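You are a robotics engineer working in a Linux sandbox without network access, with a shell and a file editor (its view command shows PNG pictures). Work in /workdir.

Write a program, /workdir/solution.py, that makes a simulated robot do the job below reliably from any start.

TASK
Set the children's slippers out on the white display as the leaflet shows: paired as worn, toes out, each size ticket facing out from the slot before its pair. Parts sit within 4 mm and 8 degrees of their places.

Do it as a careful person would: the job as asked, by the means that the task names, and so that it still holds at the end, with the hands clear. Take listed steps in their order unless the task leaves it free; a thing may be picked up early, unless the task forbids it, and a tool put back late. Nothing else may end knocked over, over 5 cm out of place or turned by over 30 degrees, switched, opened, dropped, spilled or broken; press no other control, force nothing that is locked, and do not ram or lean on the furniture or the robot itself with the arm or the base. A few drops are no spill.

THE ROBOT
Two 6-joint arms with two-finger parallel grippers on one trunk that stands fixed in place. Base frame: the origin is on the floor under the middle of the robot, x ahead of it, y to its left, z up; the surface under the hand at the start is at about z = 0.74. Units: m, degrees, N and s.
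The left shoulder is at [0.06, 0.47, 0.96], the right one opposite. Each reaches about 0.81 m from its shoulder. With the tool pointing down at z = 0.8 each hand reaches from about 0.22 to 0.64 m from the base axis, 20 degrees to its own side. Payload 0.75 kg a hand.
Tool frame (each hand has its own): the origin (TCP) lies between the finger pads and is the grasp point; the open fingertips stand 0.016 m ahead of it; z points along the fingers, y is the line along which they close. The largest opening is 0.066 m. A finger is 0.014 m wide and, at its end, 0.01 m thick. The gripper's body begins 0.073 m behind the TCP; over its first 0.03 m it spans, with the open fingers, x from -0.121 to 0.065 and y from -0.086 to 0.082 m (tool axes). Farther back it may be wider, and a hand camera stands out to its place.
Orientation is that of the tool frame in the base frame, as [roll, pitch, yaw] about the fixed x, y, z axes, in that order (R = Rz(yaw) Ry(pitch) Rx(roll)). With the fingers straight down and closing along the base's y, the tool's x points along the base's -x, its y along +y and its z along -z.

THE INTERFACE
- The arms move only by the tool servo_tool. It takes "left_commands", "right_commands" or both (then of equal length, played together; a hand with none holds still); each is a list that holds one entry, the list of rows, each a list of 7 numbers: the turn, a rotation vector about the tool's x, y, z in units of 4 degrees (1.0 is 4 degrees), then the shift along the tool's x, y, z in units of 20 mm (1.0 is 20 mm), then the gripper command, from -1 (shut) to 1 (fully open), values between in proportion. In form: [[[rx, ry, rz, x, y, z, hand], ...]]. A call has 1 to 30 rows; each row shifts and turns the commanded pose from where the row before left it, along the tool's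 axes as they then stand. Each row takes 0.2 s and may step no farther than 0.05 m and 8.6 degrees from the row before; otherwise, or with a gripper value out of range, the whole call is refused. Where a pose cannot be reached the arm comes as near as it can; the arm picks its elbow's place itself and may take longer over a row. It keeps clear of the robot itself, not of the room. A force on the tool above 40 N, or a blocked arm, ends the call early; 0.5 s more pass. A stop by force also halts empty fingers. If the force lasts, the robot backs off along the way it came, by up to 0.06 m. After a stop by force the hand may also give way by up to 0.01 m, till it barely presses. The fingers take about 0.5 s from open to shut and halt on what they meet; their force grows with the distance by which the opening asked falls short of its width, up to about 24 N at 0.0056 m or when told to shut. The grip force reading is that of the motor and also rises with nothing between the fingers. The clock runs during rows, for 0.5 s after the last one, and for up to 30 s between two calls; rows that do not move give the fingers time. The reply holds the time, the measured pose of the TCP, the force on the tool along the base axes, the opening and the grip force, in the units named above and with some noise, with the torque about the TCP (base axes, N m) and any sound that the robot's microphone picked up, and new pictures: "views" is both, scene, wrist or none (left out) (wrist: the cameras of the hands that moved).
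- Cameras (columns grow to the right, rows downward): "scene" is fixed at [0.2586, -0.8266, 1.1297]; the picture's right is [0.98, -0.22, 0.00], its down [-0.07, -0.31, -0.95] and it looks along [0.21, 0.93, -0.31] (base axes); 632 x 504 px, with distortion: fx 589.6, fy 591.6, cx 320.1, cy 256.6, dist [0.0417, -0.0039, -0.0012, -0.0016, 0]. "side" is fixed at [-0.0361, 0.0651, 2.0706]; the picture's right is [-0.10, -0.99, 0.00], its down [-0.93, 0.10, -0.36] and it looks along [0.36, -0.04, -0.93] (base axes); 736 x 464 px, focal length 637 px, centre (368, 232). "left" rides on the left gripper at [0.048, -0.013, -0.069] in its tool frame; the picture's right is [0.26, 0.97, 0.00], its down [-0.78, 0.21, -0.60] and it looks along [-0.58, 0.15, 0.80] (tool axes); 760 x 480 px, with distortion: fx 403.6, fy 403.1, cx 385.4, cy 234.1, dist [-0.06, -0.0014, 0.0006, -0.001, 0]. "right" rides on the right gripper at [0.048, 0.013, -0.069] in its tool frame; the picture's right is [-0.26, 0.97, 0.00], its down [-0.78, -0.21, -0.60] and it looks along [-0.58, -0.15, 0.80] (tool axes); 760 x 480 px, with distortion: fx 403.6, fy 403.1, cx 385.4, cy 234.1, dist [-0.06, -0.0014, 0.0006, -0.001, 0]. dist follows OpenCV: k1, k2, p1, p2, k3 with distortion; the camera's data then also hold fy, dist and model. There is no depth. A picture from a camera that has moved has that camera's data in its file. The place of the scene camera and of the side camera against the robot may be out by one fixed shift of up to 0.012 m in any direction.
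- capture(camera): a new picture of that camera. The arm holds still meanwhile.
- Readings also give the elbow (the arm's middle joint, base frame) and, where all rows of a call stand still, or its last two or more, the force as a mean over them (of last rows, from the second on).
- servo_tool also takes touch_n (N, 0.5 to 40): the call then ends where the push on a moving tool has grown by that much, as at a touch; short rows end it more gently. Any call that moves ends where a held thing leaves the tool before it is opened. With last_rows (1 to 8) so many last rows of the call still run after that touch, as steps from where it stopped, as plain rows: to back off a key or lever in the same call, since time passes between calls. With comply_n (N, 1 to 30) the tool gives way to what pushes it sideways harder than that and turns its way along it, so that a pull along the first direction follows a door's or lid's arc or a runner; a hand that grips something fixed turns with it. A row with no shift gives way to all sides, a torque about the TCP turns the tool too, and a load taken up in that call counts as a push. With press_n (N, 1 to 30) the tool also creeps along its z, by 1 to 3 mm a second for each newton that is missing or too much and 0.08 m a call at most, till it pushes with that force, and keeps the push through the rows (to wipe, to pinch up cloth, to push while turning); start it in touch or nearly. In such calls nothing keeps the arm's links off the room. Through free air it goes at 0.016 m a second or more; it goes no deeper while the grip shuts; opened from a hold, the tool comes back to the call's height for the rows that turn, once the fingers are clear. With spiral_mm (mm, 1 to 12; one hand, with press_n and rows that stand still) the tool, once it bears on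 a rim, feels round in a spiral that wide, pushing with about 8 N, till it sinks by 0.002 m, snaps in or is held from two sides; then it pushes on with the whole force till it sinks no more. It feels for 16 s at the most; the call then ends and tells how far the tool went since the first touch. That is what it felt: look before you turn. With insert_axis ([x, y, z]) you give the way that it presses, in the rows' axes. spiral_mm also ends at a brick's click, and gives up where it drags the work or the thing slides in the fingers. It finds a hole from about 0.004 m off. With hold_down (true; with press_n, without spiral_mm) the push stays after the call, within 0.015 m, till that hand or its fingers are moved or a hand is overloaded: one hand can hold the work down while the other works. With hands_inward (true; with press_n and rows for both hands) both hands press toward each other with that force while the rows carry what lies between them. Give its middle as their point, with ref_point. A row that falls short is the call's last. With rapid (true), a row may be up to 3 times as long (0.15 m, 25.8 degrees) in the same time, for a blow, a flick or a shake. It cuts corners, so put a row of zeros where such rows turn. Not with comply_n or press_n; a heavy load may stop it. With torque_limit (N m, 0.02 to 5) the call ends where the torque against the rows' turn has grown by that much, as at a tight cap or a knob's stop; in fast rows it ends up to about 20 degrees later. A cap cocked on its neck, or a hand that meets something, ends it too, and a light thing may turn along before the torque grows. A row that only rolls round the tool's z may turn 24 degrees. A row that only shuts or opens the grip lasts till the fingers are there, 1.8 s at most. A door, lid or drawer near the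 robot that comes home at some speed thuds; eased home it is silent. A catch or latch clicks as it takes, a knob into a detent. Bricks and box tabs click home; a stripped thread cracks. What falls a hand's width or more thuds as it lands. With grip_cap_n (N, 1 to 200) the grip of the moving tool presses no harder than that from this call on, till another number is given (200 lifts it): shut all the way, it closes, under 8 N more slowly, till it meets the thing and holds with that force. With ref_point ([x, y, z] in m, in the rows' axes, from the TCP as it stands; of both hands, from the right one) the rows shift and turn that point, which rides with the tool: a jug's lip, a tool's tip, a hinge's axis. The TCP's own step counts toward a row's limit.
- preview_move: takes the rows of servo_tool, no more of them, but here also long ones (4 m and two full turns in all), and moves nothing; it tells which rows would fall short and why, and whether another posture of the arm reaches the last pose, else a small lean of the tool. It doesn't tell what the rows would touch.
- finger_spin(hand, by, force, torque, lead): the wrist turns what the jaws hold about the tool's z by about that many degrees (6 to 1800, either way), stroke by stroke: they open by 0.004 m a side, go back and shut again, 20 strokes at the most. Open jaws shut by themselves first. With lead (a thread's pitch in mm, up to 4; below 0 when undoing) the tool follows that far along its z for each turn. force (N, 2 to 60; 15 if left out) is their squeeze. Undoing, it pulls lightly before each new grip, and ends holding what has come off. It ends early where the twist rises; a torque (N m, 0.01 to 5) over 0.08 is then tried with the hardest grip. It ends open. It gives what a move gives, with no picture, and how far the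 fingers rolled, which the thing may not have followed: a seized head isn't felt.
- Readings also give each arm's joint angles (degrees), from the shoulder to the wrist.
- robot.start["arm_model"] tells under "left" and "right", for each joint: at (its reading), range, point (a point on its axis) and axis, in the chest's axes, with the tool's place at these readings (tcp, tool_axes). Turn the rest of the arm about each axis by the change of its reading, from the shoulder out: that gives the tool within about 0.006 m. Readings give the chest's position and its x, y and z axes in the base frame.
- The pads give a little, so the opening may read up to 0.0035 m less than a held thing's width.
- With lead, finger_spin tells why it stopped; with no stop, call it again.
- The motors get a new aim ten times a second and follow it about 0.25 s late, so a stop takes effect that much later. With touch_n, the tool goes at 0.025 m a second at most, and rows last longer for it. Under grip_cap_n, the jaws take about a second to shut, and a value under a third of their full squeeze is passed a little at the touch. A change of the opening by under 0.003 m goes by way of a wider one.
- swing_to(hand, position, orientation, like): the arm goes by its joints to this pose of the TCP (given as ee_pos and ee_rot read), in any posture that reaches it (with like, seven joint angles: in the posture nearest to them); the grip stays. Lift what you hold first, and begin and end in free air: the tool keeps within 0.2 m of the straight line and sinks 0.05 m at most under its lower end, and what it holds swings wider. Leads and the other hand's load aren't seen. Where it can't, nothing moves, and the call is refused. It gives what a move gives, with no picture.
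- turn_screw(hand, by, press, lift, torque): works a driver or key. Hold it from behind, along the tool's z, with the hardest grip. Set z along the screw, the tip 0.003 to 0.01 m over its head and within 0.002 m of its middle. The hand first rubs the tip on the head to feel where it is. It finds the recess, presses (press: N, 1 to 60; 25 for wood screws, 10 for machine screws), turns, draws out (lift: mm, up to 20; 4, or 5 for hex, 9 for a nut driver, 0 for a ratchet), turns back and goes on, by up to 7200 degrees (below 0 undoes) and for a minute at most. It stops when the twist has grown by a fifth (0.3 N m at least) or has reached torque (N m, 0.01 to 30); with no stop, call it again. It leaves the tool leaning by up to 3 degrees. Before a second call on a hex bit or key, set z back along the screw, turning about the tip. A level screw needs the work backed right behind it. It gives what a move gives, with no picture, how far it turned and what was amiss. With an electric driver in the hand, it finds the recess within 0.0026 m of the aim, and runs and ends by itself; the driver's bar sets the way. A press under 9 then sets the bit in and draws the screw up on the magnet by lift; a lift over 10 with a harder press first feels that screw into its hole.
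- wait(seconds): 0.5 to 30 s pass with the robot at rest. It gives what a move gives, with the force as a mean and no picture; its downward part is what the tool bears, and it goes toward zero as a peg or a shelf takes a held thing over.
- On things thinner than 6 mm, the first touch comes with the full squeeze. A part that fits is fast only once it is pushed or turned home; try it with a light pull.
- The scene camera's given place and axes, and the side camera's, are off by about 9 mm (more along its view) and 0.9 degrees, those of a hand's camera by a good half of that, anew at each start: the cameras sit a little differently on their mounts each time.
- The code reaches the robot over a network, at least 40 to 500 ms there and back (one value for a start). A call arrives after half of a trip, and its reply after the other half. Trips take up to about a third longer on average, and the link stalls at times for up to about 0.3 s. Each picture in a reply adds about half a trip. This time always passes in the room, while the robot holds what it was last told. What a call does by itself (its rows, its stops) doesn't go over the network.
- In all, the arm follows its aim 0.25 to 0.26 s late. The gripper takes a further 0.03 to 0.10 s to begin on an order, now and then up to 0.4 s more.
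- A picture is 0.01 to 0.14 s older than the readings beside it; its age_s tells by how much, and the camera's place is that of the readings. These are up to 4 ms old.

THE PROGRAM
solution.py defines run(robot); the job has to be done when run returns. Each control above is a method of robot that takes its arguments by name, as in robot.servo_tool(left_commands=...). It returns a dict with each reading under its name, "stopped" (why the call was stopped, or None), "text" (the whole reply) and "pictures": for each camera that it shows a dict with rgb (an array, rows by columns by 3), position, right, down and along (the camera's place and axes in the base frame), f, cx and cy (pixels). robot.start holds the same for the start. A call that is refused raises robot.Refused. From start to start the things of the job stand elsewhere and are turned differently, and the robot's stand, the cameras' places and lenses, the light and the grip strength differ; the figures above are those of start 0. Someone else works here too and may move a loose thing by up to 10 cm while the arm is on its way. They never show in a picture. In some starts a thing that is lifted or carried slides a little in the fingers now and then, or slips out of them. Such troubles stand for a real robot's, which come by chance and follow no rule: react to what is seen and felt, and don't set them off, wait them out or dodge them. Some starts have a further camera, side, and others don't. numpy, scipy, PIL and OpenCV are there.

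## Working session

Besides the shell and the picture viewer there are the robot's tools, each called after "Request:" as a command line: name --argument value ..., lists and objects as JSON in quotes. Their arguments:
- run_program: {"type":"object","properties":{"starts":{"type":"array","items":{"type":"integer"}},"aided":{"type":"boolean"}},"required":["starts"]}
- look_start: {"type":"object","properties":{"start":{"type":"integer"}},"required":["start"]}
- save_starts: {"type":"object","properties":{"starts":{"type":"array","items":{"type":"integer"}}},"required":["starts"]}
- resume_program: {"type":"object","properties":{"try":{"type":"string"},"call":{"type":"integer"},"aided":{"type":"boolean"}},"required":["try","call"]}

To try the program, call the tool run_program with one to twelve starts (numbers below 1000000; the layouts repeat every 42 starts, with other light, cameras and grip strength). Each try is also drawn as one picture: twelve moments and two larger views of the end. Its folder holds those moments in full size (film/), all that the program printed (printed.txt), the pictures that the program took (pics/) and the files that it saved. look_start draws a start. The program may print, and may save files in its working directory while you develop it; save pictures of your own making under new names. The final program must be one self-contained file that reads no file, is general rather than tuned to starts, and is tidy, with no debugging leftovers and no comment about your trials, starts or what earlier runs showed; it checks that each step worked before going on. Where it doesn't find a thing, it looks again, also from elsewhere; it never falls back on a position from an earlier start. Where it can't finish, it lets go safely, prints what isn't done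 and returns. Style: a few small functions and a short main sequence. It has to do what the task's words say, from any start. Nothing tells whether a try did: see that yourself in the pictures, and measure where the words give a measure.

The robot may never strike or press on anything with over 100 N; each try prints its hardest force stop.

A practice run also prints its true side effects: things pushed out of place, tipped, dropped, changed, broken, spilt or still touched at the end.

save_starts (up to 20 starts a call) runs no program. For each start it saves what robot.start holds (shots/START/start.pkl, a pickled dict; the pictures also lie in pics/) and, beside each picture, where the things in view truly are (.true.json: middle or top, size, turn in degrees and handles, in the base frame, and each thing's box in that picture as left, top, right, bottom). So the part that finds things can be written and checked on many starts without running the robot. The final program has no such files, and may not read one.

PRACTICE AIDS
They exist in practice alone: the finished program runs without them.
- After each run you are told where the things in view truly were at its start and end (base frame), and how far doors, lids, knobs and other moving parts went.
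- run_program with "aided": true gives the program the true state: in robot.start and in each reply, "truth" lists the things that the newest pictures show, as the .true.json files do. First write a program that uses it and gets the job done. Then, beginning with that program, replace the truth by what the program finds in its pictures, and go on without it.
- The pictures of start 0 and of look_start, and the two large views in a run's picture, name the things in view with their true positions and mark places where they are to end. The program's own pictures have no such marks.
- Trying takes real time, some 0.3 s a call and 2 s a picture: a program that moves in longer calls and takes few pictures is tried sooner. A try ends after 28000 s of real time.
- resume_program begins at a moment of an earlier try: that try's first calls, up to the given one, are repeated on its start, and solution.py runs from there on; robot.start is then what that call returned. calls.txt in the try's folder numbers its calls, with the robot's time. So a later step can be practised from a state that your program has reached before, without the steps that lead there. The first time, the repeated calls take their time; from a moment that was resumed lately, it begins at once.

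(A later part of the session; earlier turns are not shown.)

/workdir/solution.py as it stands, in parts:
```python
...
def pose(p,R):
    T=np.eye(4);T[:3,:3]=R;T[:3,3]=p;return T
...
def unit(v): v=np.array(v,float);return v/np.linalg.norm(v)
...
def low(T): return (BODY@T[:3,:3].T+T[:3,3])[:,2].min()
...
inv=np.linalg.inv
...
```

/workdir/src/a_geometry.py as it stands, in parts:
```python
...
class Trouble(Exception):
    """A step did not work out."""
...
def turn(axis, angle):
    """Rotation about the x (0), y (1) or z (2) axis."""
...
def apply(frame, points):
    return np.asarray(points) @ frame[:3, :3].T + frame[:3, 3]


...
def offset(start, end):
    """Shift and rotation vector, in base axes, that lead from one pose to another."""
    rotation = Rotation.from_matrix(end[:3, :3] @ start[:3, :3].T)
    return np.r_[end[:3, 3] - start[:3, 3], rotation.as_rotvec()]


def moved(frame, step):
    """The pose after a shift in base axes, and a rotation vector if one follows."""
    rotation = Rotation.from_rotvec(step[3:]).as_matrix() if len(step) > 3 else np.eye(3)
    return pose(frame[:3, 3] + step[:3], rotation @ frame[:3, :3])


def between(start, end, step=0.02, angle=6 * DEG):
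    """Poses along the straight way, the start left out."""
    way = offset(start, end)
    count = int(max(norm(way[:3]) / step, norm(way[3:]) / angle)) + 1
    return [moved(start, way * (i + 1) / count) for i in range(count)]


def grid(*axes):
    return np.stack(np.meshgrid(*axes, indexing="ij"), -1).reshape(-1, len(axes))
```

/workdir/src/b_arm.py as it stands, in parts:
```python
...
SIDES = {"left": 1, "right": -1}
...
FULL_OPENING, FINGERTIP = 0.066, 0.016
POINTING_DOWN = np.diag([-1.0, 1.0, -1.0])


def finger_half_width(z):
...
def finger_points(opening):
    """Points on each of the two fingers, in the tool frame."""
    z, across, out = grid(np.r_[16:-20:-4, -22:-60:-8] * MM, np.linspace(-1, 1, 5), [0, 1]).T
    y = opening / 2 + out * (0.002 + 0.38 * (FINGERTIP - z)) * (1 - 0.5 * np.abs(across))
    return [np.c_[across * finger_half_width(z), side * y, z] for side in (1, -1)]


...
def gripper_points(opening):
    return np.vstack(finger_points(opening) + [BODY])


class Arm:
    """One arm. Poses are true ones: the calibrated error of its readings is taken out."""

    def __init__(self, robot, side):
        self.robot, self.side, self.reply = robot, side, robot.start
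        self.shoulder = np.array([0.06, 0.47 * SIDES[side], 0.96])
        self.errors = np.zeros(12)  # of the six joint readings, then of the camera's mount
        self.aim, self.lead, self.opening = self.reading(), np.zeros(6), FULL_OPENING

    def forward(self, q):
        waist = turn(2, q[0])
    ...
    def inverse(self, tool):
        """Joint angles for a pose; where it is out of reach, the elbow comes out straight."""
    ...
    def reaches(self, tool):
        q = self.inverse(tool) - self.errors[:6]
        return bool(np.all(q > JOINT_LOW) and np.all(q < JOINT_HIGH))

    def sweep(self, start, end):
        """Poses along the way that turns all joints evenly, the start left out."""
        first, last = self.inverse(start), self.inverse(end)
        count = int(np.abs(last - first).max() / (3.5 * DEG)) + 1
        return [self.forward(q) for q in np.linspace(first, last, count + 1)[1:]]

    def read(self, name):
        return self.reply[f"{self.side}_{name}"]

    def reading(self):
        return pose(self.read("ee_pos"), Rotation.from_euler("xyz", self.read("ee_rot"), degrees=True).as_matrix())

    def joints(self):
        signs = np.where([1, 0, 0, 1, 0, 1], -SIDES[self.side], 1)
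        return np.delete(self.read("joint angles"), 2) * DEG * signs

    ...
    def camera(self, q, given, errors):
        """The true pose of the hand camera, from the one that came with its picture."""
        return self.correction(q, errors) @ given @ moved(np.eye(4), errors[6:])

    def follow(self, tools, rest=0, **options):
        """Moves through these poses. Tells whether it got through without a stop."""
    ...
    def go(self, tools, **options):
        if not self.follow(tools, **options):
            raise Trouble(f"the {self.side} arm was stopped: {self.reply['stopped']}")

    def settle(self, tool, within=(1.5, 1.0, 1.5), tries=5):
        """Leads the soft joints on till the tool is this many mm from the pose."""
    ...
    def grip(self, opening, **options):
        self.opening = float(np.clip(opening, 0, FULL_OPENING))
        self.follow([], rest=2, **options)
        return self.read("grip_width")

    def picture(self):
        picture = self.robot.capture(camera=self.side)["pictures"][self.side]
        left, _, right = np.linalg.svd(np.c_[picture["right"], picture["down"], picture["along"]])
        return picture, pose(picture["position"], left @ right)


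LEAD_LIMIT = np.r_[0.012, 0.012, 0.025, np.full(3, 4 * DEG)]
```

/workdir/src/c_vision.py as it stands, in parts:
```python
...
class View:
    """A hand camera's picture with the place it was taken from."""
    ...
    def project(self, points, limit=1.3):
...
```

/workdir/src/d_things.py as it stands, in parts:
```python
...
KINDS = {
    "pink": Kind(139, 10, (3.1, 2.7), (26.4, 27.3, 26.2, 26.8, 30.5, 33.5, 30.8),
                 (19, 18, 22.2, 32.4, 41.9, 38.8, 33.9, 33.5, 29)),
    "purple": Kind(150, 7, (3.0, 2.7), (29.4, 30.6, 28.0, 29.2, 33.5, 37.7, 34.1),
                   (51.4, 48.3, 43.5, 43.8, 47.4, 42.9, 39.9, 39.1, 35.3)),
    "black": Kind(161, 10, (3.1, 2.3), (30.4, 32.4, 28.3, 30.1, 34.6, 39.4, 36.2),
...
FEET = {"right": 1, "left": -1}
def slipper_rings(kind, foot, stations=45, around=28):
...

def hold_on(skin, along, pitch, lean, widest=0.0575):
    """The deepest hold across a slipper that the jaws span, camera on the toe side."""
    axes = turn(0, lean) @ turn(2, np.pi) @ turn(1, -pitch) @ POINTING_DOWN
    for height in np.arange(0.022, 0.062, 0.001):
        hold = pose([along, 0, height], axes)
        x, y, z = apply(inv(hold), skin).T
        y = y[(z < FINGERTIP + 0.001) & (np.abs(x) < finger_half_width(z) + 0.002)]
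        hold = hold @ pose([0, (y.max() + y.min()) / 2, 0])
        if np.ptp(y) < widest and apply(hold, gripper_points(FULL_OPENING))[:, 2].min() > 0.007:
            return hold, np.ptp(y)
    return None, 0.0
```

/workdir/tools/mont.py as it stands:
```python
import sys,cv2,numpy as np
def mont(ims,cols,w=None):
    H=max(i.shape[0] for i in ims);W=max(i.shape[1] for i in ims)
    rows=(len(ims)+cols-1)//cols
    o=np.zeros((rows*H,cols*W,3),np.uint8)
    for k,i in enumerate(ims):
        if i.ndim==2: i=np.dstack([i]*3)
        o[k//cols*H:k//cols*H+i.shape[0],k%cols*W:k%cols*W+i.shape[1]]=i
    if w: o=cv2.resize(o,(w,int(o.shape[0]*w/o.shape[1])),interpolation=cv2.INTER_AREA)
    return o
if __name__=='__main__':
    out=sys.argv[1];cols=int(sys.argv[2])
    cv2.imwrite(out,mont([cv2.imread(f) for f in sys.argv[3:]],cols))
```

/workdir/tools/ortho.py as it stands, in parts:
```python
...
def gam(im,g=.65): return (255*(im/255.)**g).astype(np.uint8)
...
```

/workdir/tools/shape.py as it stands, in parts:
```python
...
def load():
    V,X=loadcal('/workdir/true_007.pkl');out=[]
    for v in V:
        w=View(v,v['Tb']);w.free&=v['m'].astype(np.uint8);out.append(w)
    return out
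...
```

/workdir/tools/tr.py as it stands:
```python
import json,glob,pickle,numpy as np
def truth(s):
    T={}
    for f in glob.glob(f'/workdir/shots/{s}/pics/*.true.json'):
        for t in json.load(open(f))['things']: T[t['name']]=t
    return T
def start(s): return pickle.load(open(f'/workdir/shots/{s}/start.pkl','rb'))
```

```bash
cd /workdir && python - <<'E'
s=open('src/d_things.py').read()
s=s[:s.index('def hold_on')]
s+='''def block(low, high):
    """Points on the top of a box given in mm."""
    return grid(*(np.linspace(a, b, int((b - a) / 2) + 2) for a, b in zip(low[:2], high[:2])), [high[2]]) * MM


# The display's frame: on the table under the middle of its front face, x to the back.
DECK_Z, SLOT_TOP, SLOT_FLOOR = 0.030, 0.018, 0.004
BAYS = {"pink": 237, "purple": 79, "black": -79, "grey": -237}
DIVIDERS = (-316, -158, 0, 158, 316)
LEAFLET = np.array([[x, y, min(280, 1.73 * (x - 200))] for x, y in grid(range(200, 400, 2), range(-280, 280, 2))]) * MM
DISPLAY_TOP = np.vstack([block((0, -317.5), (185, 317.5, 30)), block((185, -317.5), (190, 317.5, 59)), LEAFLET]
                        + [block((0, y - 1.5), (185, y + 1.5, 38)) for y in DIVIDERS]
                        + [block((-12.4, y - 30), (0, y + 30, 18)) for y in BAYS.values()])
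# The tray's frame: on the table under its middle, y along it.
TRAY_FLOOR, TRAY_HALF = 0.004, np.array([97.5, 400])
TRAY_TOP = np.vstack([block((x - 2, -400), (x + 2, 400, 26)) for x in (-95.5, 95.5)]
                     + [block((-97.5, y - 2), (97.5, y + 2, 26)) for y in (-398, 398)]
                     + [block((-97.5, -400), (97.5, 400, 4))])


class Relief:
    """A map of how high the things on the table stand."""
    CORNER, CELL, SHAPE = np.array([0.0, -0.9]), 0.0025, (440, 720)

    def __init__(self, clouds):
        heights = np.full(self.SHAPE, TABLE_Z, np.float32)
        for points in clouds:
            np.maximum.at(heights, self.cells(points), points[:, 2].astype(np.float32))
        self.tight = cv2.morphologyEx(heights, cv2.MORPH_CLOSE, np.ones((3, 3)))
        self.wide = cv2.dilate(heights, np.ones((7, 7)))

    def cells(self, points):
        return tuple(np.clip((points[:, :2] - self.CORNER) / self.CELL, 0, np.array(self.SHAPE) - 1).astype(int).T)

    def clearance(self, frame, points, wide=False):
        points = apply(frame, points)
        return (points[:, 2] - (self.wide if wide else self.tight)[self.cells(points)]).min()
'''
open('src/d_things.py','w').write(s)
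E
cat > src/e_ways.py <<'E'


# ---------------------------------------------------------------- getting about

def raised(arm, tool, height):
    """The pose lifted, and drawn in toward the shoulder if the arm needs that."""
    inward = unit((arm.shoulder - tool[:3, 3]) * [1, 1, 0])
    options = [moved(tool, height * (UP + share * inward)) for share in (0, 0.15, 0.3, 0.6)]
    return next((option for option in options if arm.reaches(option)), None)


def find_way(arm, relief, start, end, points):
    """The lowest free way between two poses for the gripper and its load, or None."""
    needed = min(0.02, *(relief.clearance(tool, points, wide=True) - 0.002 for tool in (start, end)))
    for first, last in sorted(itertools.product((0, 0.03, 0.06, 0.11, 0.18), repeat=2), key=sum):
        up, over = raised(arm, start, first) if first else start, raised(arm, end, last) if last else end
        if up is None or over is None:
            continue
        middle = arm.sweep(up, over)
        if all(relief.clearance(tool, points, wide=True) >= needed for tool in middle):
            return (between(start, up) if first else []) + middle + (between(over, end) if last else [])
    return None


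def travel(arm, relief, goal, load=()):
    way = find_way(arm, relief, arm.tool, goal, np.vstack([gripper_points(arm.opening), *load]))
    if way is None:
        raise Trouble(f"no free way for the {arm.side} arm")
    arm.lead = np.zeros(6)
    arm.go(way)


def look(arm):
    picture, given = arm.picture()
    fingers = [apply(arm.tool, points) for points in finger_points(arm.read("grip_width"))]
    return View(picture, arm.camera(arm.joints(), given, arm.errors), fingers)


def aim_camera(arm, target, distance, slant, bearing, roll):
    """The tool pose that shows the target a little above the fingers.

    The camera stands off by slant toward bearing; roll is where its picture's foot points.
    """
    along = -turn(2, bearing) @ turn(1, slant) @ UP
    right = unit(np.cross(turn(2, roll)[:, 0], along))
    axes = np.c_[right, np.cross(along, right), along] @ turn(0, -8 * DEG)
    return pose(target - distance * along, axes) @ inv(arm.lens_mount)


def viewpoints(arm, relief, target, distance):
    """Tool poses that look down on the target, the steep and near ones first."""
    now, toward = arm.inverse(arm.tool), arm.shoulder - target
    found, points = [], gripper_points(FULL_OPENING)
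    for slant, roll in grid(np.arange(0, 50, 10) * DEG, np.arange(0, 360, 20) * DEG):
        tool = aim_camera(arm, target, distance, slant, np.arctan2(toward[1], toward[0]), roll)
        if arm.reaches(tool) and relief.clearance(tool, points, wide=True) > 0.03:
            found.append((6 * slant + np.abs(arm.inverse(tool) - now).max(), len(found), tool))
    return [tool for _, _, tool in sorted(found)]
E
python - <<'E'
s=open('/workdir/src/b_arm.py').read()
s=s.replace('''self.reading(), np.zeros(6), FULL_OPENING
''','''self.reading(), np.zeros(6), FULL_OPENING
        self.lens_mount = inv(self.aim) @ camera_frame(robot.start["pictures"][side])
''')
s=s.replace('''        left, _, right = np.linalg.svd(np.c_[picture["right"], picture["down"], picture["along"]])
        return picture, pose(picture["position"], left @ right)


LEAD_LIMIT = np.r_[0.012, 0.012, 0.025, np.full(3, 4 * DEG)]
''','''        return picture, camera_frame(picture)
''')
s=s.replace('''POINTING_DOWN = np.diag([-1.0, 1.0, -1.0])
''','''POINTING_DOWN = np.diag([-1.0, 1.0, -1.0])
LEAD_LIMIT = np.r_[0.012, 0.012, 0.025, np.full(3, 4 * DEG)]
''')
s=s.replace('''class Arm:''','''def camera_frame(picture):
    left, _, right = np.linalg.svd(np.c_[picture["right"], picture["down"], picture["along"]])
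    return pose(picture["position"], left @ right)


class Arm:''')
open('/workdir/src/b_arm.py','w').write(s)
E
cat > dev0.py <<'E'


import pickle
T007=np.array([[0.99993,-0.01169,-0.00075,-0.0025],[0.01169,0.99993,0.00158,-0.00347],[0.00073,-0.00159,1.0,-0.00082],[0,0,0,1.]])
ERR0={'left':np.r_[np.radians([.79,-.14,.42,-.63,1.94,-1.03]),np.array([1.12,-6.02,-9.09])*MM,np.radians([-.78,-.01,-.09])],'right':np.r_[np.radians([.85,.18,-.4,-.81,-.16,2.33]),np.array([7.89,-1.82,2.79])*MM,np.radians([-.76,.12,.21])]}
DISP0=pose([.5082,.079,.7397],T007[:3,:3])
TRAY0=T007@pose([.387,0,.74])
LOG=[];TRUTH={}
class Spy:
    def __init__(s,robot): s.robot=robot;s.start=s.last=robot.start;s.Refused=robot.Refused;s.note(s.start);s.tag=''
    def note(s,r):
        for t in (r.get('truth') or []): TRUTH[t['name']]=t
    def servo_tool(s,**k): s.last=s.robot.servo_tool(**k);return s.last
    def wait(s,**k): s.last=s.robot.wait(**k);return s.last
    def capture(s,**k):
        r=s.robot.capture(**k);s.note(r);LOG.append(dict(s.last,pictures=r['pictures'],truth=r.get('truth'),tag=s.tag));return r
def fmt(e): return np.round(np.r_[e[:3]*1e3,np.degrees(e[3:])],1).tolist()
def thing(kind,foot): return next(t for n,t in TRUTH.items() if kind in n and foot+'-foot' in n and 'small' in n)
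def slip(kind,foot):
    t=thing(kind,foot);return T007@pose([*t['centre'][:2],t['foot_top_z'][0]],turn(2,np.radians(t['yaw']-90)))
def tell(t): return '%s yaw %s tilt %s z %s'%(t['centre'],t['yaw'],t['tilt'],t['foot_top_z'])
SK={(k,f):slipper_rings(KINDS[k],f,90,60).reshape(-1,3) for k in KINDS for f in FEET}
def world(skip=None): return Relief([apply(DISP0,DISPLAY_TOP),apply(TRAY0,TRAY_TOP)]+[apply(slip(*k),SK[k]) for k in SK if k!=skip])
def begin(robot):
    robot=Spy(robot);A={h:Arm(robot,h) for h in SIDES}
    for h,a in A.items(): a.errors=ERR0[h];a.go(a.sweep(a.tool,pose([.3,.52*SIDES[h],1.05],POINTING_DOWN)))
    robot.capture(camera='side');return robot,A
def save(): pickle.dump(LOG,open('log.pkl','wb'))
def holdat(x,z,pitch,lean): return pose([x*MM,0,.018],turn(0,lean*DEG))@pose([0,0,z*MM-.018],turn(2,np.pi)@turn(1,-pitch*DEG)@POINTING_DOWN)
E
cat src/[a-e]_*.py dev0.py > solution.py && cat >> solution.py <<'E'
def run(robot):
    robot,A=begin(robot);a=A['right']
    def move(key,G,B,cap):
        S=slip(*key);W=world(key);T=S@G;a.grip(.066) if a.opening<.066 else 0
        travel(a,world(),moved(T,.045*UP));a.settle(moved(T,.04*UP),(2,1.2,5),3);robot.tag='pre';look(a)
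        a.go([T]);a.settle(T,(2,1.2,2),2);w=a.grip(0,grip_cap_n=cap);robot.tag='gripped';look(a);t1=thing(*key);G2=inv(S)@a.tool
        a.go([moved(T,.05*UP)]);E=B@G2;travel(a,W,moved(E,.03*UP),[apply(inv(G),SK[key][::7])]);a.settle(moved(E,.02*UP),(1.5,1.5,4),2);robot.tag='held';look(a);t2=thing(*key)
        a.go([moved(E,.002*UP)]);a.settle(moved(E,.001*UP),(1,1,1.5),4);e=fmt(offset(E,a.tool));w2=a.read('grip_width');a.grip(.066);a.go([moved(E,.05*UP)])
        travel(a,world(key),viewpoints(a,W,B[:3,3]+.03*UP,.22)[0]);a.follow([],2);robot.tag='top';look(a)
        print('  w',w,w2,'grip tilt',t1['tilt'],'held',t2['tilt'],t2['yaw'],'arm',e[:3],'-> err',fmt(offset(B,slip(*key))),thing(*key)['tilt'])
    try:
        B=DISP0@pose([.0925,-.190,.03],turn(2,np.pi))
        for x,z,p,l in((-15,38,30,0),(0,42,38,0),(0,42,38,15),(0,42,38,25),(15,45,40,15),(30,45,40,15),(45,43,40,15)):
            print('black',x,z,p,l);move(('black','right'),holdat(x,z,p,-l),B,15)
        B=DISP0@pose([.0925,-.2745,.03],turn(2,np.pi))
        for x,z,p,l in((-15,46,0,0),(-10,48,35,10),(15,53,38,15)):
            print('grey',x,z,p,l);move(('grey','left'),holdat(x,z,p,-l),B,15)
    finally: save()
E
cat > /tmp/a.py <<'E'
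import sys;sys.path.insert(0,'/workdir/tools')
from tr import *
exec(open('/workdir/solution.py').read())
class R: start=start(0);Refused=Exception
for t in truth(0).values(): TRUTH[t['name']]=t
a=Arm(R,'right');a.errors=ERR0['right'];B=DISP0@pose([.0925,-.190,.03],turn(2,np.pi))
for x,z,p,l in((-15,38,30,0),(0,42,38,0),(0,42,38,15),(0,42,38,25),(15,45,40,15),(30,45,40,15),(45,43,40,15)):
    G=holdat(x,z,p,-l);print(a.inverse(B@G)/DEG//1,a.reaches(B@G),a.inverse(slip('black','right')@G)/DEG//1,world(('black','right')).clearance(B@G,gripper_points(.066)),(B@G)[:3,2])
B=DISP0@pose([.0925,-.2745,.03],turn(2,np.pi))
for x,z,p,l in((-15,46,0,0),(-10,48,35,10),(15,53,38,15)):
    G=holdat(x,z,p,-l);print(a.inverse(B@G)/DEG//1,a.reaches(B@G))
print(len(viewpoints(a,world(),B[:3,3],.22)))
E
python /tmp/a.py
```

```text
[ 38.  60.  43. -23.  53.  47.] True [ 53.  32. 106. -50.  33.  96.] 0.0136426304574917 [ 0.50061452  0.00447668 -0.8656604 ]
[ 40.  53.  59. -37.  41.  62.] True [ 58.  31. 111. -67.  35. 116.] 0.018311945441349176 [ 0.61620939  0.00595203 -0.78756132]
[ 36.  48.  71. -30.  23.  64.] True [ 54.  28. 120. -97.  24. 152.] 0.017233215518226208 [ 0.61380505  0.20993236 -0.76103479]
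[ 33.  46.  77. -18.  11.  57.] False [  51.   28.  126. -131.   23. -172.] 0.011167348585484849 [ 0.61226092  0.3390731  -0.71426036]
[ 37.  45.  77. -41.  20.  76.] True [ 57.  27. 123. -99.  27. 156.] 0.02033721319363735 [ 0.64097983  0.20459809 -0.73978812]
[ 39.  43.  81. -46.  20.  82.] True [ 59.  26. 124. -99.  28. 158.] 0.020337886099368485 [ 0.64097983  0.20459809 -0.73978812]
[ 40.  42.  85. -51.  19.  88.] True [ 62.  26. 126. -98.  30. 160.] 0.01840445379648359 [ 0.64097983  0.20459809 -0.73978812]
[26. 73. 11. -1. 95. 25.] False
[ 28.  42.  79. -22.  23.  48.] True
[ 28.  37.  91. -31.  13.  60.] True
56
```

```bash
cd /workdir && python - <<'E'
s=open('solution.py').read()
s=s.replace("B=DISP0@pose([.0925,-.190,.03],turn(2,np.pi))","B=DISP0@pose([.0925,-.1165,.03],turn(2,np.pi))").replace("((-15,38,30,0),(0,42,38,0),(0,42,38,15),(0,42,38,25),(15,45,40,15),(30,45,40,15),(45,43,40,15))","((0,42,38,0),(-15,38,35,8),(0,42,35,15),(0,42,25,25),(15,45,35,15),(30,45,35,15),(45,43,35,10))").replace("((-15,46,0,0),(-10,48,35,10),(15,53,38,15))","((-15,46,15,0),(-10,48,25,10),(15,53,25,15))")
open('solution.py','w').write(s)
t=open('/tmp/a.py').read()
t=t.replace("-.190","-.1165").replace("((-15,38,30,0),(0,42,38,0),(0,42,38,15),(0,42,38,25),(15,45,40,15),(30,45,40,15),(45,43,40,15))","((0,42,38,0),(-15,38,35,8),(0,42,35,15),(0,42,25,25),(15,45,35,15),(30,45,35,15),(45,43,35,10))").replace("((-15,46,0,0),(-10,48,35,10),(15,53,38,15))","((-15,46,15,0),(-10,48,25,10),(15,53,25,15))")
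open('/tmp/a.py','w').write(t)
E
python /tmp/a.py
```

```text
[ 45.  71.  24. -31.  59.  55.] False [ 58.  31. 111. -67.  35. 116.] 0.02631072683905422 [ 0.61620939  0.00595203 -0.78756132]
[ 42.  70.  25. -22.  54.  52.] False [ 53.  30. 113. -72.  25. 122.] 0.017252404967489365 [ 0.57281197  0.11941939 -0.81094267]
[ 41.  59.  48. -21.  38.  58.] True [ 53.  27. 120. -91.  20. 144.] 0.014233516204156249 [ 0.57165129  0.21745226 -0.7911585 ]
[37. 58. 48.  5. 38. 38.] True [  45.   25.  122. -135.    4. -174.] 0.00820416783915534 [ 0.41872719  0.38663802 -0.8216943 ]
[ 42.  56.  54. -23.  35.  61.] True [ 55.  26. 122. -91.  21. 146.] 0.016410559622385912 [ 0.57165129  0.21745226 -0.7911585 ]
[ 43.  53.  59. -26.  33.  65.] True [ 57.  25. 124. -91.  23. 149.] 0.01563053091034039 [ 0.57165129  0.21745226 -0.7911585 ]
[ 46.  53.  59. -30.  39.  67.] True [ 61.  26. 122. -78.  27. 136.] 0.0185963660211943 [ 0.57247848  0.14766481 -0.80651474]
[28. 56. 45. -8. 64. 30.] True
[26. 45. 70. -5. 37. 31.] True
[26. 39. 81.  3. 30. 26.] True
56
```

Request:
run_program --starts '[0]' --aided true

```text
start 0: the program crashed; ended at 222 s after 155 calls; force stops 0; side effects: none; picture: runs/015_start0/film.png
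truly, at the start (base frame, m): small right-foot pink mule middle [0.387, 0.242, 0.765], turned -95.0 degrees; small left-foot pink mule middle [0.388, -0.049, 0.765], turned 96.0 degrees; pink size ticket middle [0.597, -0.337, 0.767], turned -90.0 degrees; small right-foot purple rabbit slipper middle [0.388, -0.242, 0.768], turned 85.0 degrees; small left-foot purple rabbit slipper middle [0.387, 0.049, 0.768], turned -86.0 degrees; purple size ticket middle [0.525, -0.338, 0.767], turned -90.0 degrees; small right-foot black cat slipper middle [0.388, -0.146, 0.769], turned -93.0 degrees; small left-foot black cat slipper middle [0.387, 0.339, 0.77], turned 94.0 degrees; black size ticket middle [0.633, -0.337, 0.767], turned -90.0 degrees; small right-foot grey bear slipper middle [0.387, 0.146, 0.773], turned 88.0 degrees; small left-foot grey bear slipper middle [0.388, -0.339, 0.773], turned -88.0 degrees; grey size ticket middle [0.561, -0.338, 0.767], turned -90.0 degrees; long carton tray middle [0.387, 0.0, 0.753], turned -90.0 degrees; ticket holder middle [0.579, -0.338, 0.75], turned -90.0 degrees
truly, at the end (base frame, m): small right-foot pink mule middle [0.387, 0.242, 0.765], turned -95.0 degrees; small left-foot pink mule middle [0.388, -0.049, 0.765], turned 96.0 degrees; pink size ticket middle [0.597, -0.337, 0.767], turned -90.0 degrees; small right-foot purple rabbit slipper middle [0.388, -0.242, 0.768], turned 85.0 degrees; small left-foot purple rabbit slipper middle [0.387, 0.049, 0.768], turned -86.0 degrees; purple size ticket middle [0.525, -0.338, 0.767], turned -90.0 degrees; small right-foot black cat slipper middle [0.604, -0.048, 0.795], turned -92.0 degrees; small left-foot black cat slipper middle [0.387, 0.339, 0.77],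 turned 94.0 degrees; black size ticket middle [0.633, -0.337, 0.767], turned -90.0 degrees; small right-foot grey bear slipper middle [0.387, 0.146, 0.773], turned 88.0 degrees; small left-foot grey bear slipper middle [0.388, -0.339, 0.773], turned -88.0 degrees; grey size ticket middle [0.561, -0.338, 0.767], turned -90.0 degrees; long carton tray middle [0.387, 0.0, 0.753], turned -90.0 degrees; slipper leaflet middle [0.834, 0.046, 0.873], turned -93.0 degrees; ticket holder middle [0.579, -0.338, 0.75], turned -90.0 degrees; red-dot baby slipper middle [0.36, 0.475, 0.756], turned -87.0 degrees
truly, parts that move: pink gift box right inner wall turns from 90 (shut) to 0 (open) degrees: 0 at the start, 0 to 0 on the way, 0 at the end; pink gift box right front ear turns from 90 (shut) to 0 (open) degrees: -0 at the start, -0 to -0 on the way, -0 at the end
black 0 42 38 0
  w 0.0578 0.0578 grip tilt 0 held 1 -90.0 arm [-3.1, -3.6, 0.2] -> err [-4.6, -6.9, -0.3, 0.0, -0.0, -1.0] 0
black -15 38 35 8
  w 0.0569 0.0569 grip tilt 0 held 5 -92.0 arm [0.9, -0.3, -0.1] -> err [1.4, -2.8, -0.3, -0.0, -0.0, 0.0] 0
black 0 42 35 15
  w 0.0609 0.0609 grip tilt 0 held 1 -90.0 arm [0.1, -0.4, -0.1] -> err [-1.6, -1.8, -0.3, -0.0, -0.0, 0.0] 0
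black 0 42 25 25
  w 0.0607 0.0607 grip tilt 0 held 2 -91.0 arm [0.7, -0.9, -0.6] -> err [-1.7, 1.2, -0.3, 0.0, -0.0, -1.0] 0
black 15 45 35 15
  w 0.0601 0.0597 grip tilt 0 held 0 -91.0 arm [-1.1, 1.0, -0.4] -> err [-1.6, -1.8, -0.3, -0.0, -0.0, 0.0] 0
black 30 45 35 15
  w 0.0606 0.0583 grip tilt 0 held 4 -90.0 arm [2.4, 0.6, 2.9] -> err [2.3, -0.8, -0.3, -0.0, 0.0, 1.0] 0
black 45 43 35 10
Traceback (most recent call last):
  File "solution.py", line 471, in run
    print('black',x,z,p,l);move(('black','right'),holdat(x,z,p,-l),B,15)
                           ~~~~^^^^^^^^^^^^^^^^^^^^^^^^^^^^^^^^^^^^^^^^^
  File "solution.py", line 464, in move
    a.go([moved(T,.05*UP)]);E=B@G2;travel(a,W,moved(E,.03*UP),[apply(inv(G),SK[key][::7])]);a.settle(moved(E,.02*UP),(1.5,1.5,4),2);robot.tag='held';look(a);t2=thing(*key)
    ~~~~^^^^^^^^^^^^^^^^^^^
  File "solution.py", line 191, in go
    raise Trouble(f"the {self.side} arm was stopped: {self.reply['stopped']}")
<run_path>.Trouble: the right arm was stopped: stopped in row 2 (right hand): the held thing left the tool; the commanded pose is now the measured one
```

```bash
cd /workdir
cat >> dev0.py <<'E'
def tk(kind): return TRUTH[kind+' size ticket']
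def ticket(kind):
    t=tk(kind);return T007@pose([*t['centre'][:2],t['centre'][2]],turn(2,np.radians(t['yaw']+90)))@pose([0,0,-.021])
def edgehold(p):
    return pose([0,0,.028],turn(1,-p*DEG)@POINTING_DOWN)@pose([-.005,0,-.016+.002])
E
cat src/[a-e]_*.py dev0.py > solution.py && cat >> solution.py <<'E'
def run(robot):
    robot,A=begin(robot)
    def take(a,S,G,k):
        T=S@G;a.grip(.062);travel(a,world(),moved(T,.035*UP));a.settle(moved(T,.025*UP),(2,2,4),3);robot.tag='pre';look(a)
        a.go([T]);a.settle(T,(1.2,1.5,1.2),4);w=a.grip(0,grip_cap_n=12);robot.tag='gripped';look(a);G2=inv(S)@a.tool;print('take',w,a.read('grasp_force'),tell(tk(k)))
        a.go([moved(T,.045*UP)]);robot.tag='held';look(a);print('  held',tell(tk(k)));return G2
    def put(a,B,G,k,high):
        E=B@G;travel(a,world(),moved(E,(high+.03)*UP));ok=a.settle(moved(E,(high+.008)*UP),(1,1,2),4);ok=a.settle(moved(E,(high+.003)*UP),(.5,.6,1.5),8);robot.tag='over';look(a)
        print('  over',ok,fmt(offset(E,a.tool)),fmt(offset(B,ticket(k))),tk(k)['tilt'],a.read('ft_force'))
        for z in np.arange(high,.004 if high>.01 else -.001,-.003):
            a.go([moved(E,z*UP)]);print('   ',z,fmt(offset(E,a.tool)),a.read('ft_force'))
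        robot.tag='in';look(a);print('  in',tell(tk(k)));a.grip(.06);a.go([moved(E,.04*UP)]);robot.tag='after';look(a);print('  after',tell(tk(k)),fmt(offset(B,ticket(k))))
    try:
        R,L=A['right'],A['left']
        G=take(R,ticket('purple'),edgehold(35),'purple');put(R,DISP0@pose([-.0064,-.237,.004]),G,'purple',.014)
        G=take(R,ticket('grey'),edgehold(40),'grey');put(R,DISP0@pose([-.0064,-.079,.004]),G,'grey',.014)
        travel(R,world(),pose([.3,-.52,1.05],POINTING_DOWN))
    finally: save()
E
```

```text
(no output)
```

Request:
run_program --starts '[0]' --aided true

```text
start 0: the program ran to its end; ended at 99 s after 70 calls; force stops 0; side effects: none; picture: runs/016_start0/film.png
truly, at the start (base frame, m): small right-foot pink mule middle [0.387, 0.242, 0.765], turned -95.0 degrees; small left-foot pink mule middle [0.388, -0.049, 0.765], turned 96.0 degrees; pink size ticket middle [0.597, -0.337, 0.767], turned -90.0 degrees; small right-foot purple rabbit slipper middle [0.388, -0.242, 0.768], turned 85.0 degrees; small left-foot purple rabbit slipper middle [0.387, 0.049, 0.768], turned -86.0 degrees; purple size ticket middle [0.525, -0.338, 0.767], turned -90.0 degrees; small right-foot black cat slipper middle [0.388, -0.146, 0.769], turned -93.0 degrees; small left-foot black cat slipper middle [0.387, 0.339, 0.77], turned 94.0 degrees; black size ticket middle [0.633, -0.337, 0.767], turned -90.0 degrees; small right-foot grey bear slipper middle [0.387, 0.146, 0.773], turned 88.0 degrees; small left-foot grey bear slipper middle [0.388, -0.339, 0.773], turned -88.0 degrees; grey size ticket middle [0.561, -0.338, 0.767], turned -90.0 degrees; long carton tray middle [0.387, 0.0, 0.753], turned -90.0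 degrees; ticket holder middle [0.579, -0.338, 0.75], turned -90.0 degrees
truly, at the end (base frame, m): small right-foot pink mule middle [0.387, 0.242, 0.765], turned -95.0 degrees; small left-foot pink mule middle [0.388, -0.049, 0.765], turned 96.0 degrees; pink size ticket middle [0.589, -0.34, 0.767], turned -87.0 degrees; small right-foot purple rabbit slipper middle [0.388, -0.242, 0.768], turned 85.0 degrees; small left-foot purple rabbit slipper middle [0.387, 0.049, 0.768], turned -86.0 degrees; purple size ticket middle [0.505, -0.162, 0.765], turned -90.0 degrees; small right-foot black cat slipper middle [0.388, -0.146, 0.769], turned -93.0 degrees; small left-foot black cat slipper middle [0.387, 0.339, 0.77], turned 94.0 degrees; black size ticket middle [0.625, -0.339, 0.767], turned -87.0 degrees; small right-foot grey bear slipper middle [0.387, 0.146, 0.773], turned 88.0 degrees; small left-foot grey bear slipper middle [0.388, -0.339, 0.773], turned -88.0 degrees; grey size ticket middle [0.507, -0.006, 0.768], turned -90.0 degrees; red-dot baby slipper middle [0.36, 0.475, 0.756], turned -87.0 degrees; yellow scent wick middle [0.41, -0.55, 0.762], turned 90.0 degrees; pink gift box right inner wall middle [0.403, 0.559, 0.741], turned to 0.0 degrees (shut 90.0, open 0.0); green scent jar middle [0.4, -0.64, 0.77], turned -91.0 degrees
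truly, parts that move: pink gift box right inner wall turns from 90 (shut) to 0 (open) degrees: 0 at the start, 0 to 0 on the way, 0 at the end; pink gift box right front ear turns from 90 (shut) to 0 (open) degrees: -0 at the start, -0 to -0 on the way, -0 at the end
take 0.0491 11.3 [0.525, -0.339, 0.767] yaw -90.0 tilt 0 z [0.746, 0.788]
  held [0.521, -0.342, 0.799] yaw -90.0 tilt 1 z [0.778, 0.82]
  over False [0.4, 1.2, 17.1, 0.1, 0.1, -0.1] [0.2, 0.7, 15.7, 0.0, 0.0, -0.0] 2 [2.0, 2.5, 0.2]
    0.014 [0.5, 1.7, 16.1, 0.4, -0.1, 0.3] [1.4, 0.8, 2.0]
    0.011 [0.3, 1.1, 13.5, 0.6, -0.4, 0.0] [0.4, 1.2, 2.4]
    0.007999999999999998 [0.5, 1.1, 13.2, 0.5, -0.5, 0.2] [-3.0, -0.7, 6.9]
    0.0049999999999999975 [0.7, 1.7, 12.3, 0.6, -0.8, 0.2] [-5.5, -2.8, 10.4]
  in [0.507, -0.161, 0.778] yaw -90.0 tilt 1 z [0.756, 0.799]
  after [0.505, -0.162, 0.765] yaw -90.0 tilt 3 z [0.744, 0.786] [-0.8, -0.3, -0.3, 0.0, 0.0, -0.0]
take 0.0491 11.3 [0.557, -0.341, 0.767] yaw -88.0 tilt 2 z [0.746, 0.788]
  held [0.553, -0.342, 0.799] yaw -88.0 tilt 1 z [0.778, 0.82]
  over False [-0.7, 0.3, 13.9, -0.2, 0.3, -0.1] [0.2, -0.3, 13.7, 0.0, 0.0, -0.0] 6 [-0.2, -0.3, 0.9]
    0.014 [-0.9, 0.3, 13.2, -0.4, 0.2, 0.3] [3.1, 6.4, 3.7]
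    0.011 [-1.4, 1.0, 12.4, -0.4, -0.0, 0.6] [-1.7, 1.9, 5.3]
    0.007999999999999998 [-1.3, 1.2, 12.3, -0.2, -0.1, 0.4] [-1.8, 0.1, 5.6]
    0.0049999999999999975 [0.1, 1.3, 12.2, 0.1, -0.4, 0.4] [-2.2, -1.9, 9.0]
  in [0.506, -0.003, 0.777] yaw -89.0 tilt 4 z [0.756, 0.798]
  after [0.507, -0.006, 0.768] yaw -90.0 tilt 8 z [0.744, 0.792] [1.3, -2.3, 2.7, 0.0, 0.0, -0.0]
```

```bash
cd /workdir && cat > tools/show.py <<'E'
import sys,pickle,cv2,glob;sys.path.insert(0,'/workdir/tools')
from mont import mont
from ortho import gam
L=pickle.load(open(glob.glob(f'/workdir/runs/{sys.argv[1]}*/log.pkl')[0],'rb'))
ims=[cv2.putText(gam(p['rgb'][...,::-1]).copy(),'%d %s'%(i,r['tag']),(5,470),0,.9,(0,255,255),2) for i,r in enumerate(L) for p in r['pictures'].values()]
sel=eval(sys.argv[2]);cv2.imwrite('/workdir/v/a.png',mont([ims[i] for i in sel],int(sys.argv[3]),1520))
E
python tools/show.py 016 "range(1,13)" 3
```

```text
(no output)
```

View /workdir/v/a.png

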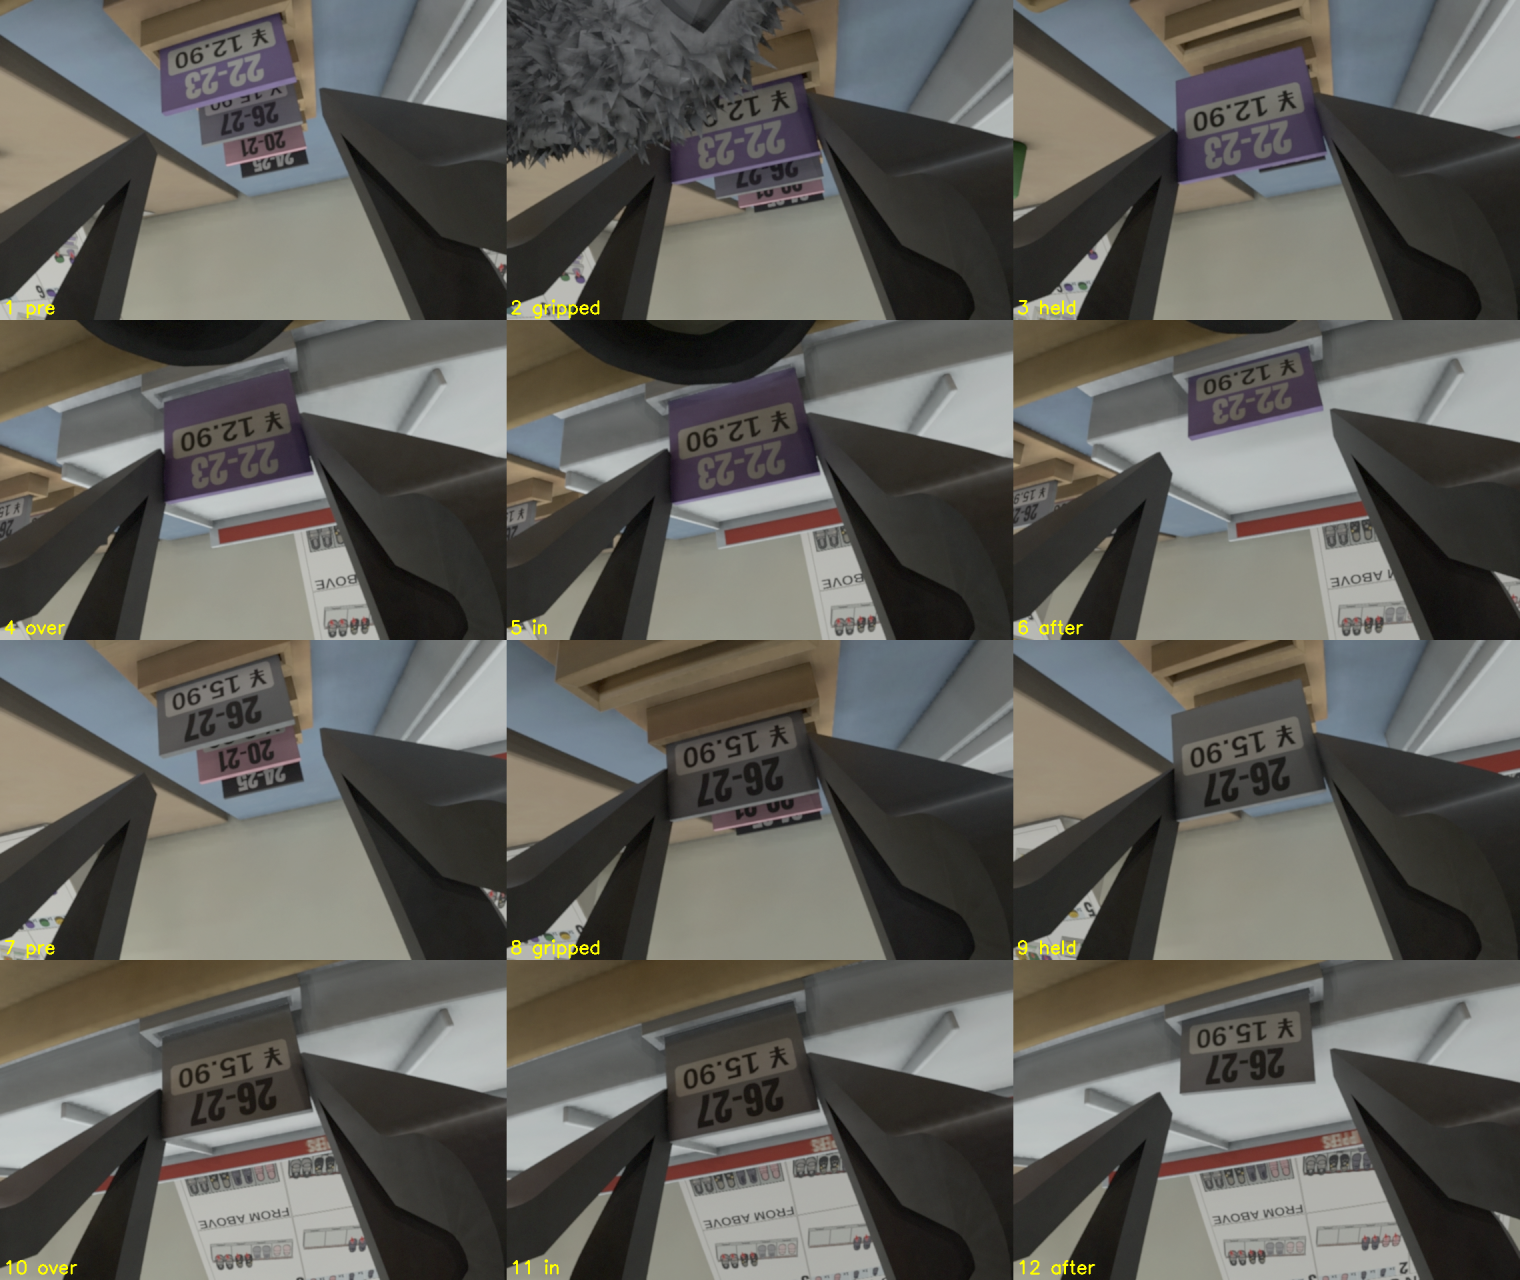

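```bash
cd /workdir && cat > tools/dv.py <<'E'
import sys,glob,pickle,time;sys.path.insert(0,'/workdir/tools')
for f in sorted(glob.glob('/workdir/src/[a-y]_*.py')): exec(compile(open(f).read(),f,'exec'))
exec(open('/workdir/dev0.py').read())
from mont import mont
from tr import truth,start
def gam(im,g=.65): return (255*(im/255.)**g).astype(np.uint8)
def log(run): return pickle.load(open(glob.glob(f'/workdir/runs/{run}*/log.pkl')[0],'rb'))
class Fake:
    def __init__(s,st): s.start=st
    def capture(s,camera): return s.r
def replay(L,st=0,errors=ERR0):
    R=Fake(start(st));A={h:Arm(R,h) for h in SIDES};out=[]
    for r in L:
        h=next(iter(r['pictures']))
        if h not in A: out.append(None);continue
        a=A[h];a.errors=errors[h];a.reply=R.r=r;v=look(a);v.r=r;v.tool=a.tool;v.tag=r['tag'];v.side=h;out.append(v)
    return out
def dots(im,v,P,c=(0,255,255),s=1,o=(0,0)):
    for u in v.project(P): cv2.circle(im,tuple(int(x) for x in np.round((u-o+.5)*s-.5)),0,c,-1)
np.set_printoptions(precision=2,suppress=True,linewidth=160)
E
cat > /tmp/a.py <<'E'
exec(open('/workdir/tools/dv.py').read())
V=replay(log('016'));ims=[]
for i,y in((4,-237),(6,-237),(10,-79),(12,-79)):
    v=V[i];im=cv2.resize(gam(v.rgb[:200,190:510,::-1],.5),None,fx=2.4,fy=2.4,interpolation=cv2.INTER_CUBIC)
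    for hx,hy,z,c in((6.2,30,18,(0,255,255)),(2.35,26.15,18,(0,0,255))):
        t=np.linspace(-1,1,25)[:,None];P=np.vstack([np.c_[t*hx,t*0+s*hy,t*0+z] for s in(-1,1)]+[np.c_[t*0+s*hx,t*hy,t*0+z] for s in(-1,1)])+[-6.4,y,0]
        dots(im,v,apply(DISP0,P*MM),c,2.4,(190,0))
    ims.append(im)
v=V[1];im=gam(v.rgb[...,::-1]).copy();im[v.free==0,2]=120;ims.append(im)
v=V[9];im=gam(v.rgb[...,::-1]).copy();im[v.free==0,2]=120;ims.append(im)
cv2.imwrite('v/a.png',mont(ims,2))
E
python /tmp/a.py
```

```text
(no output)
```

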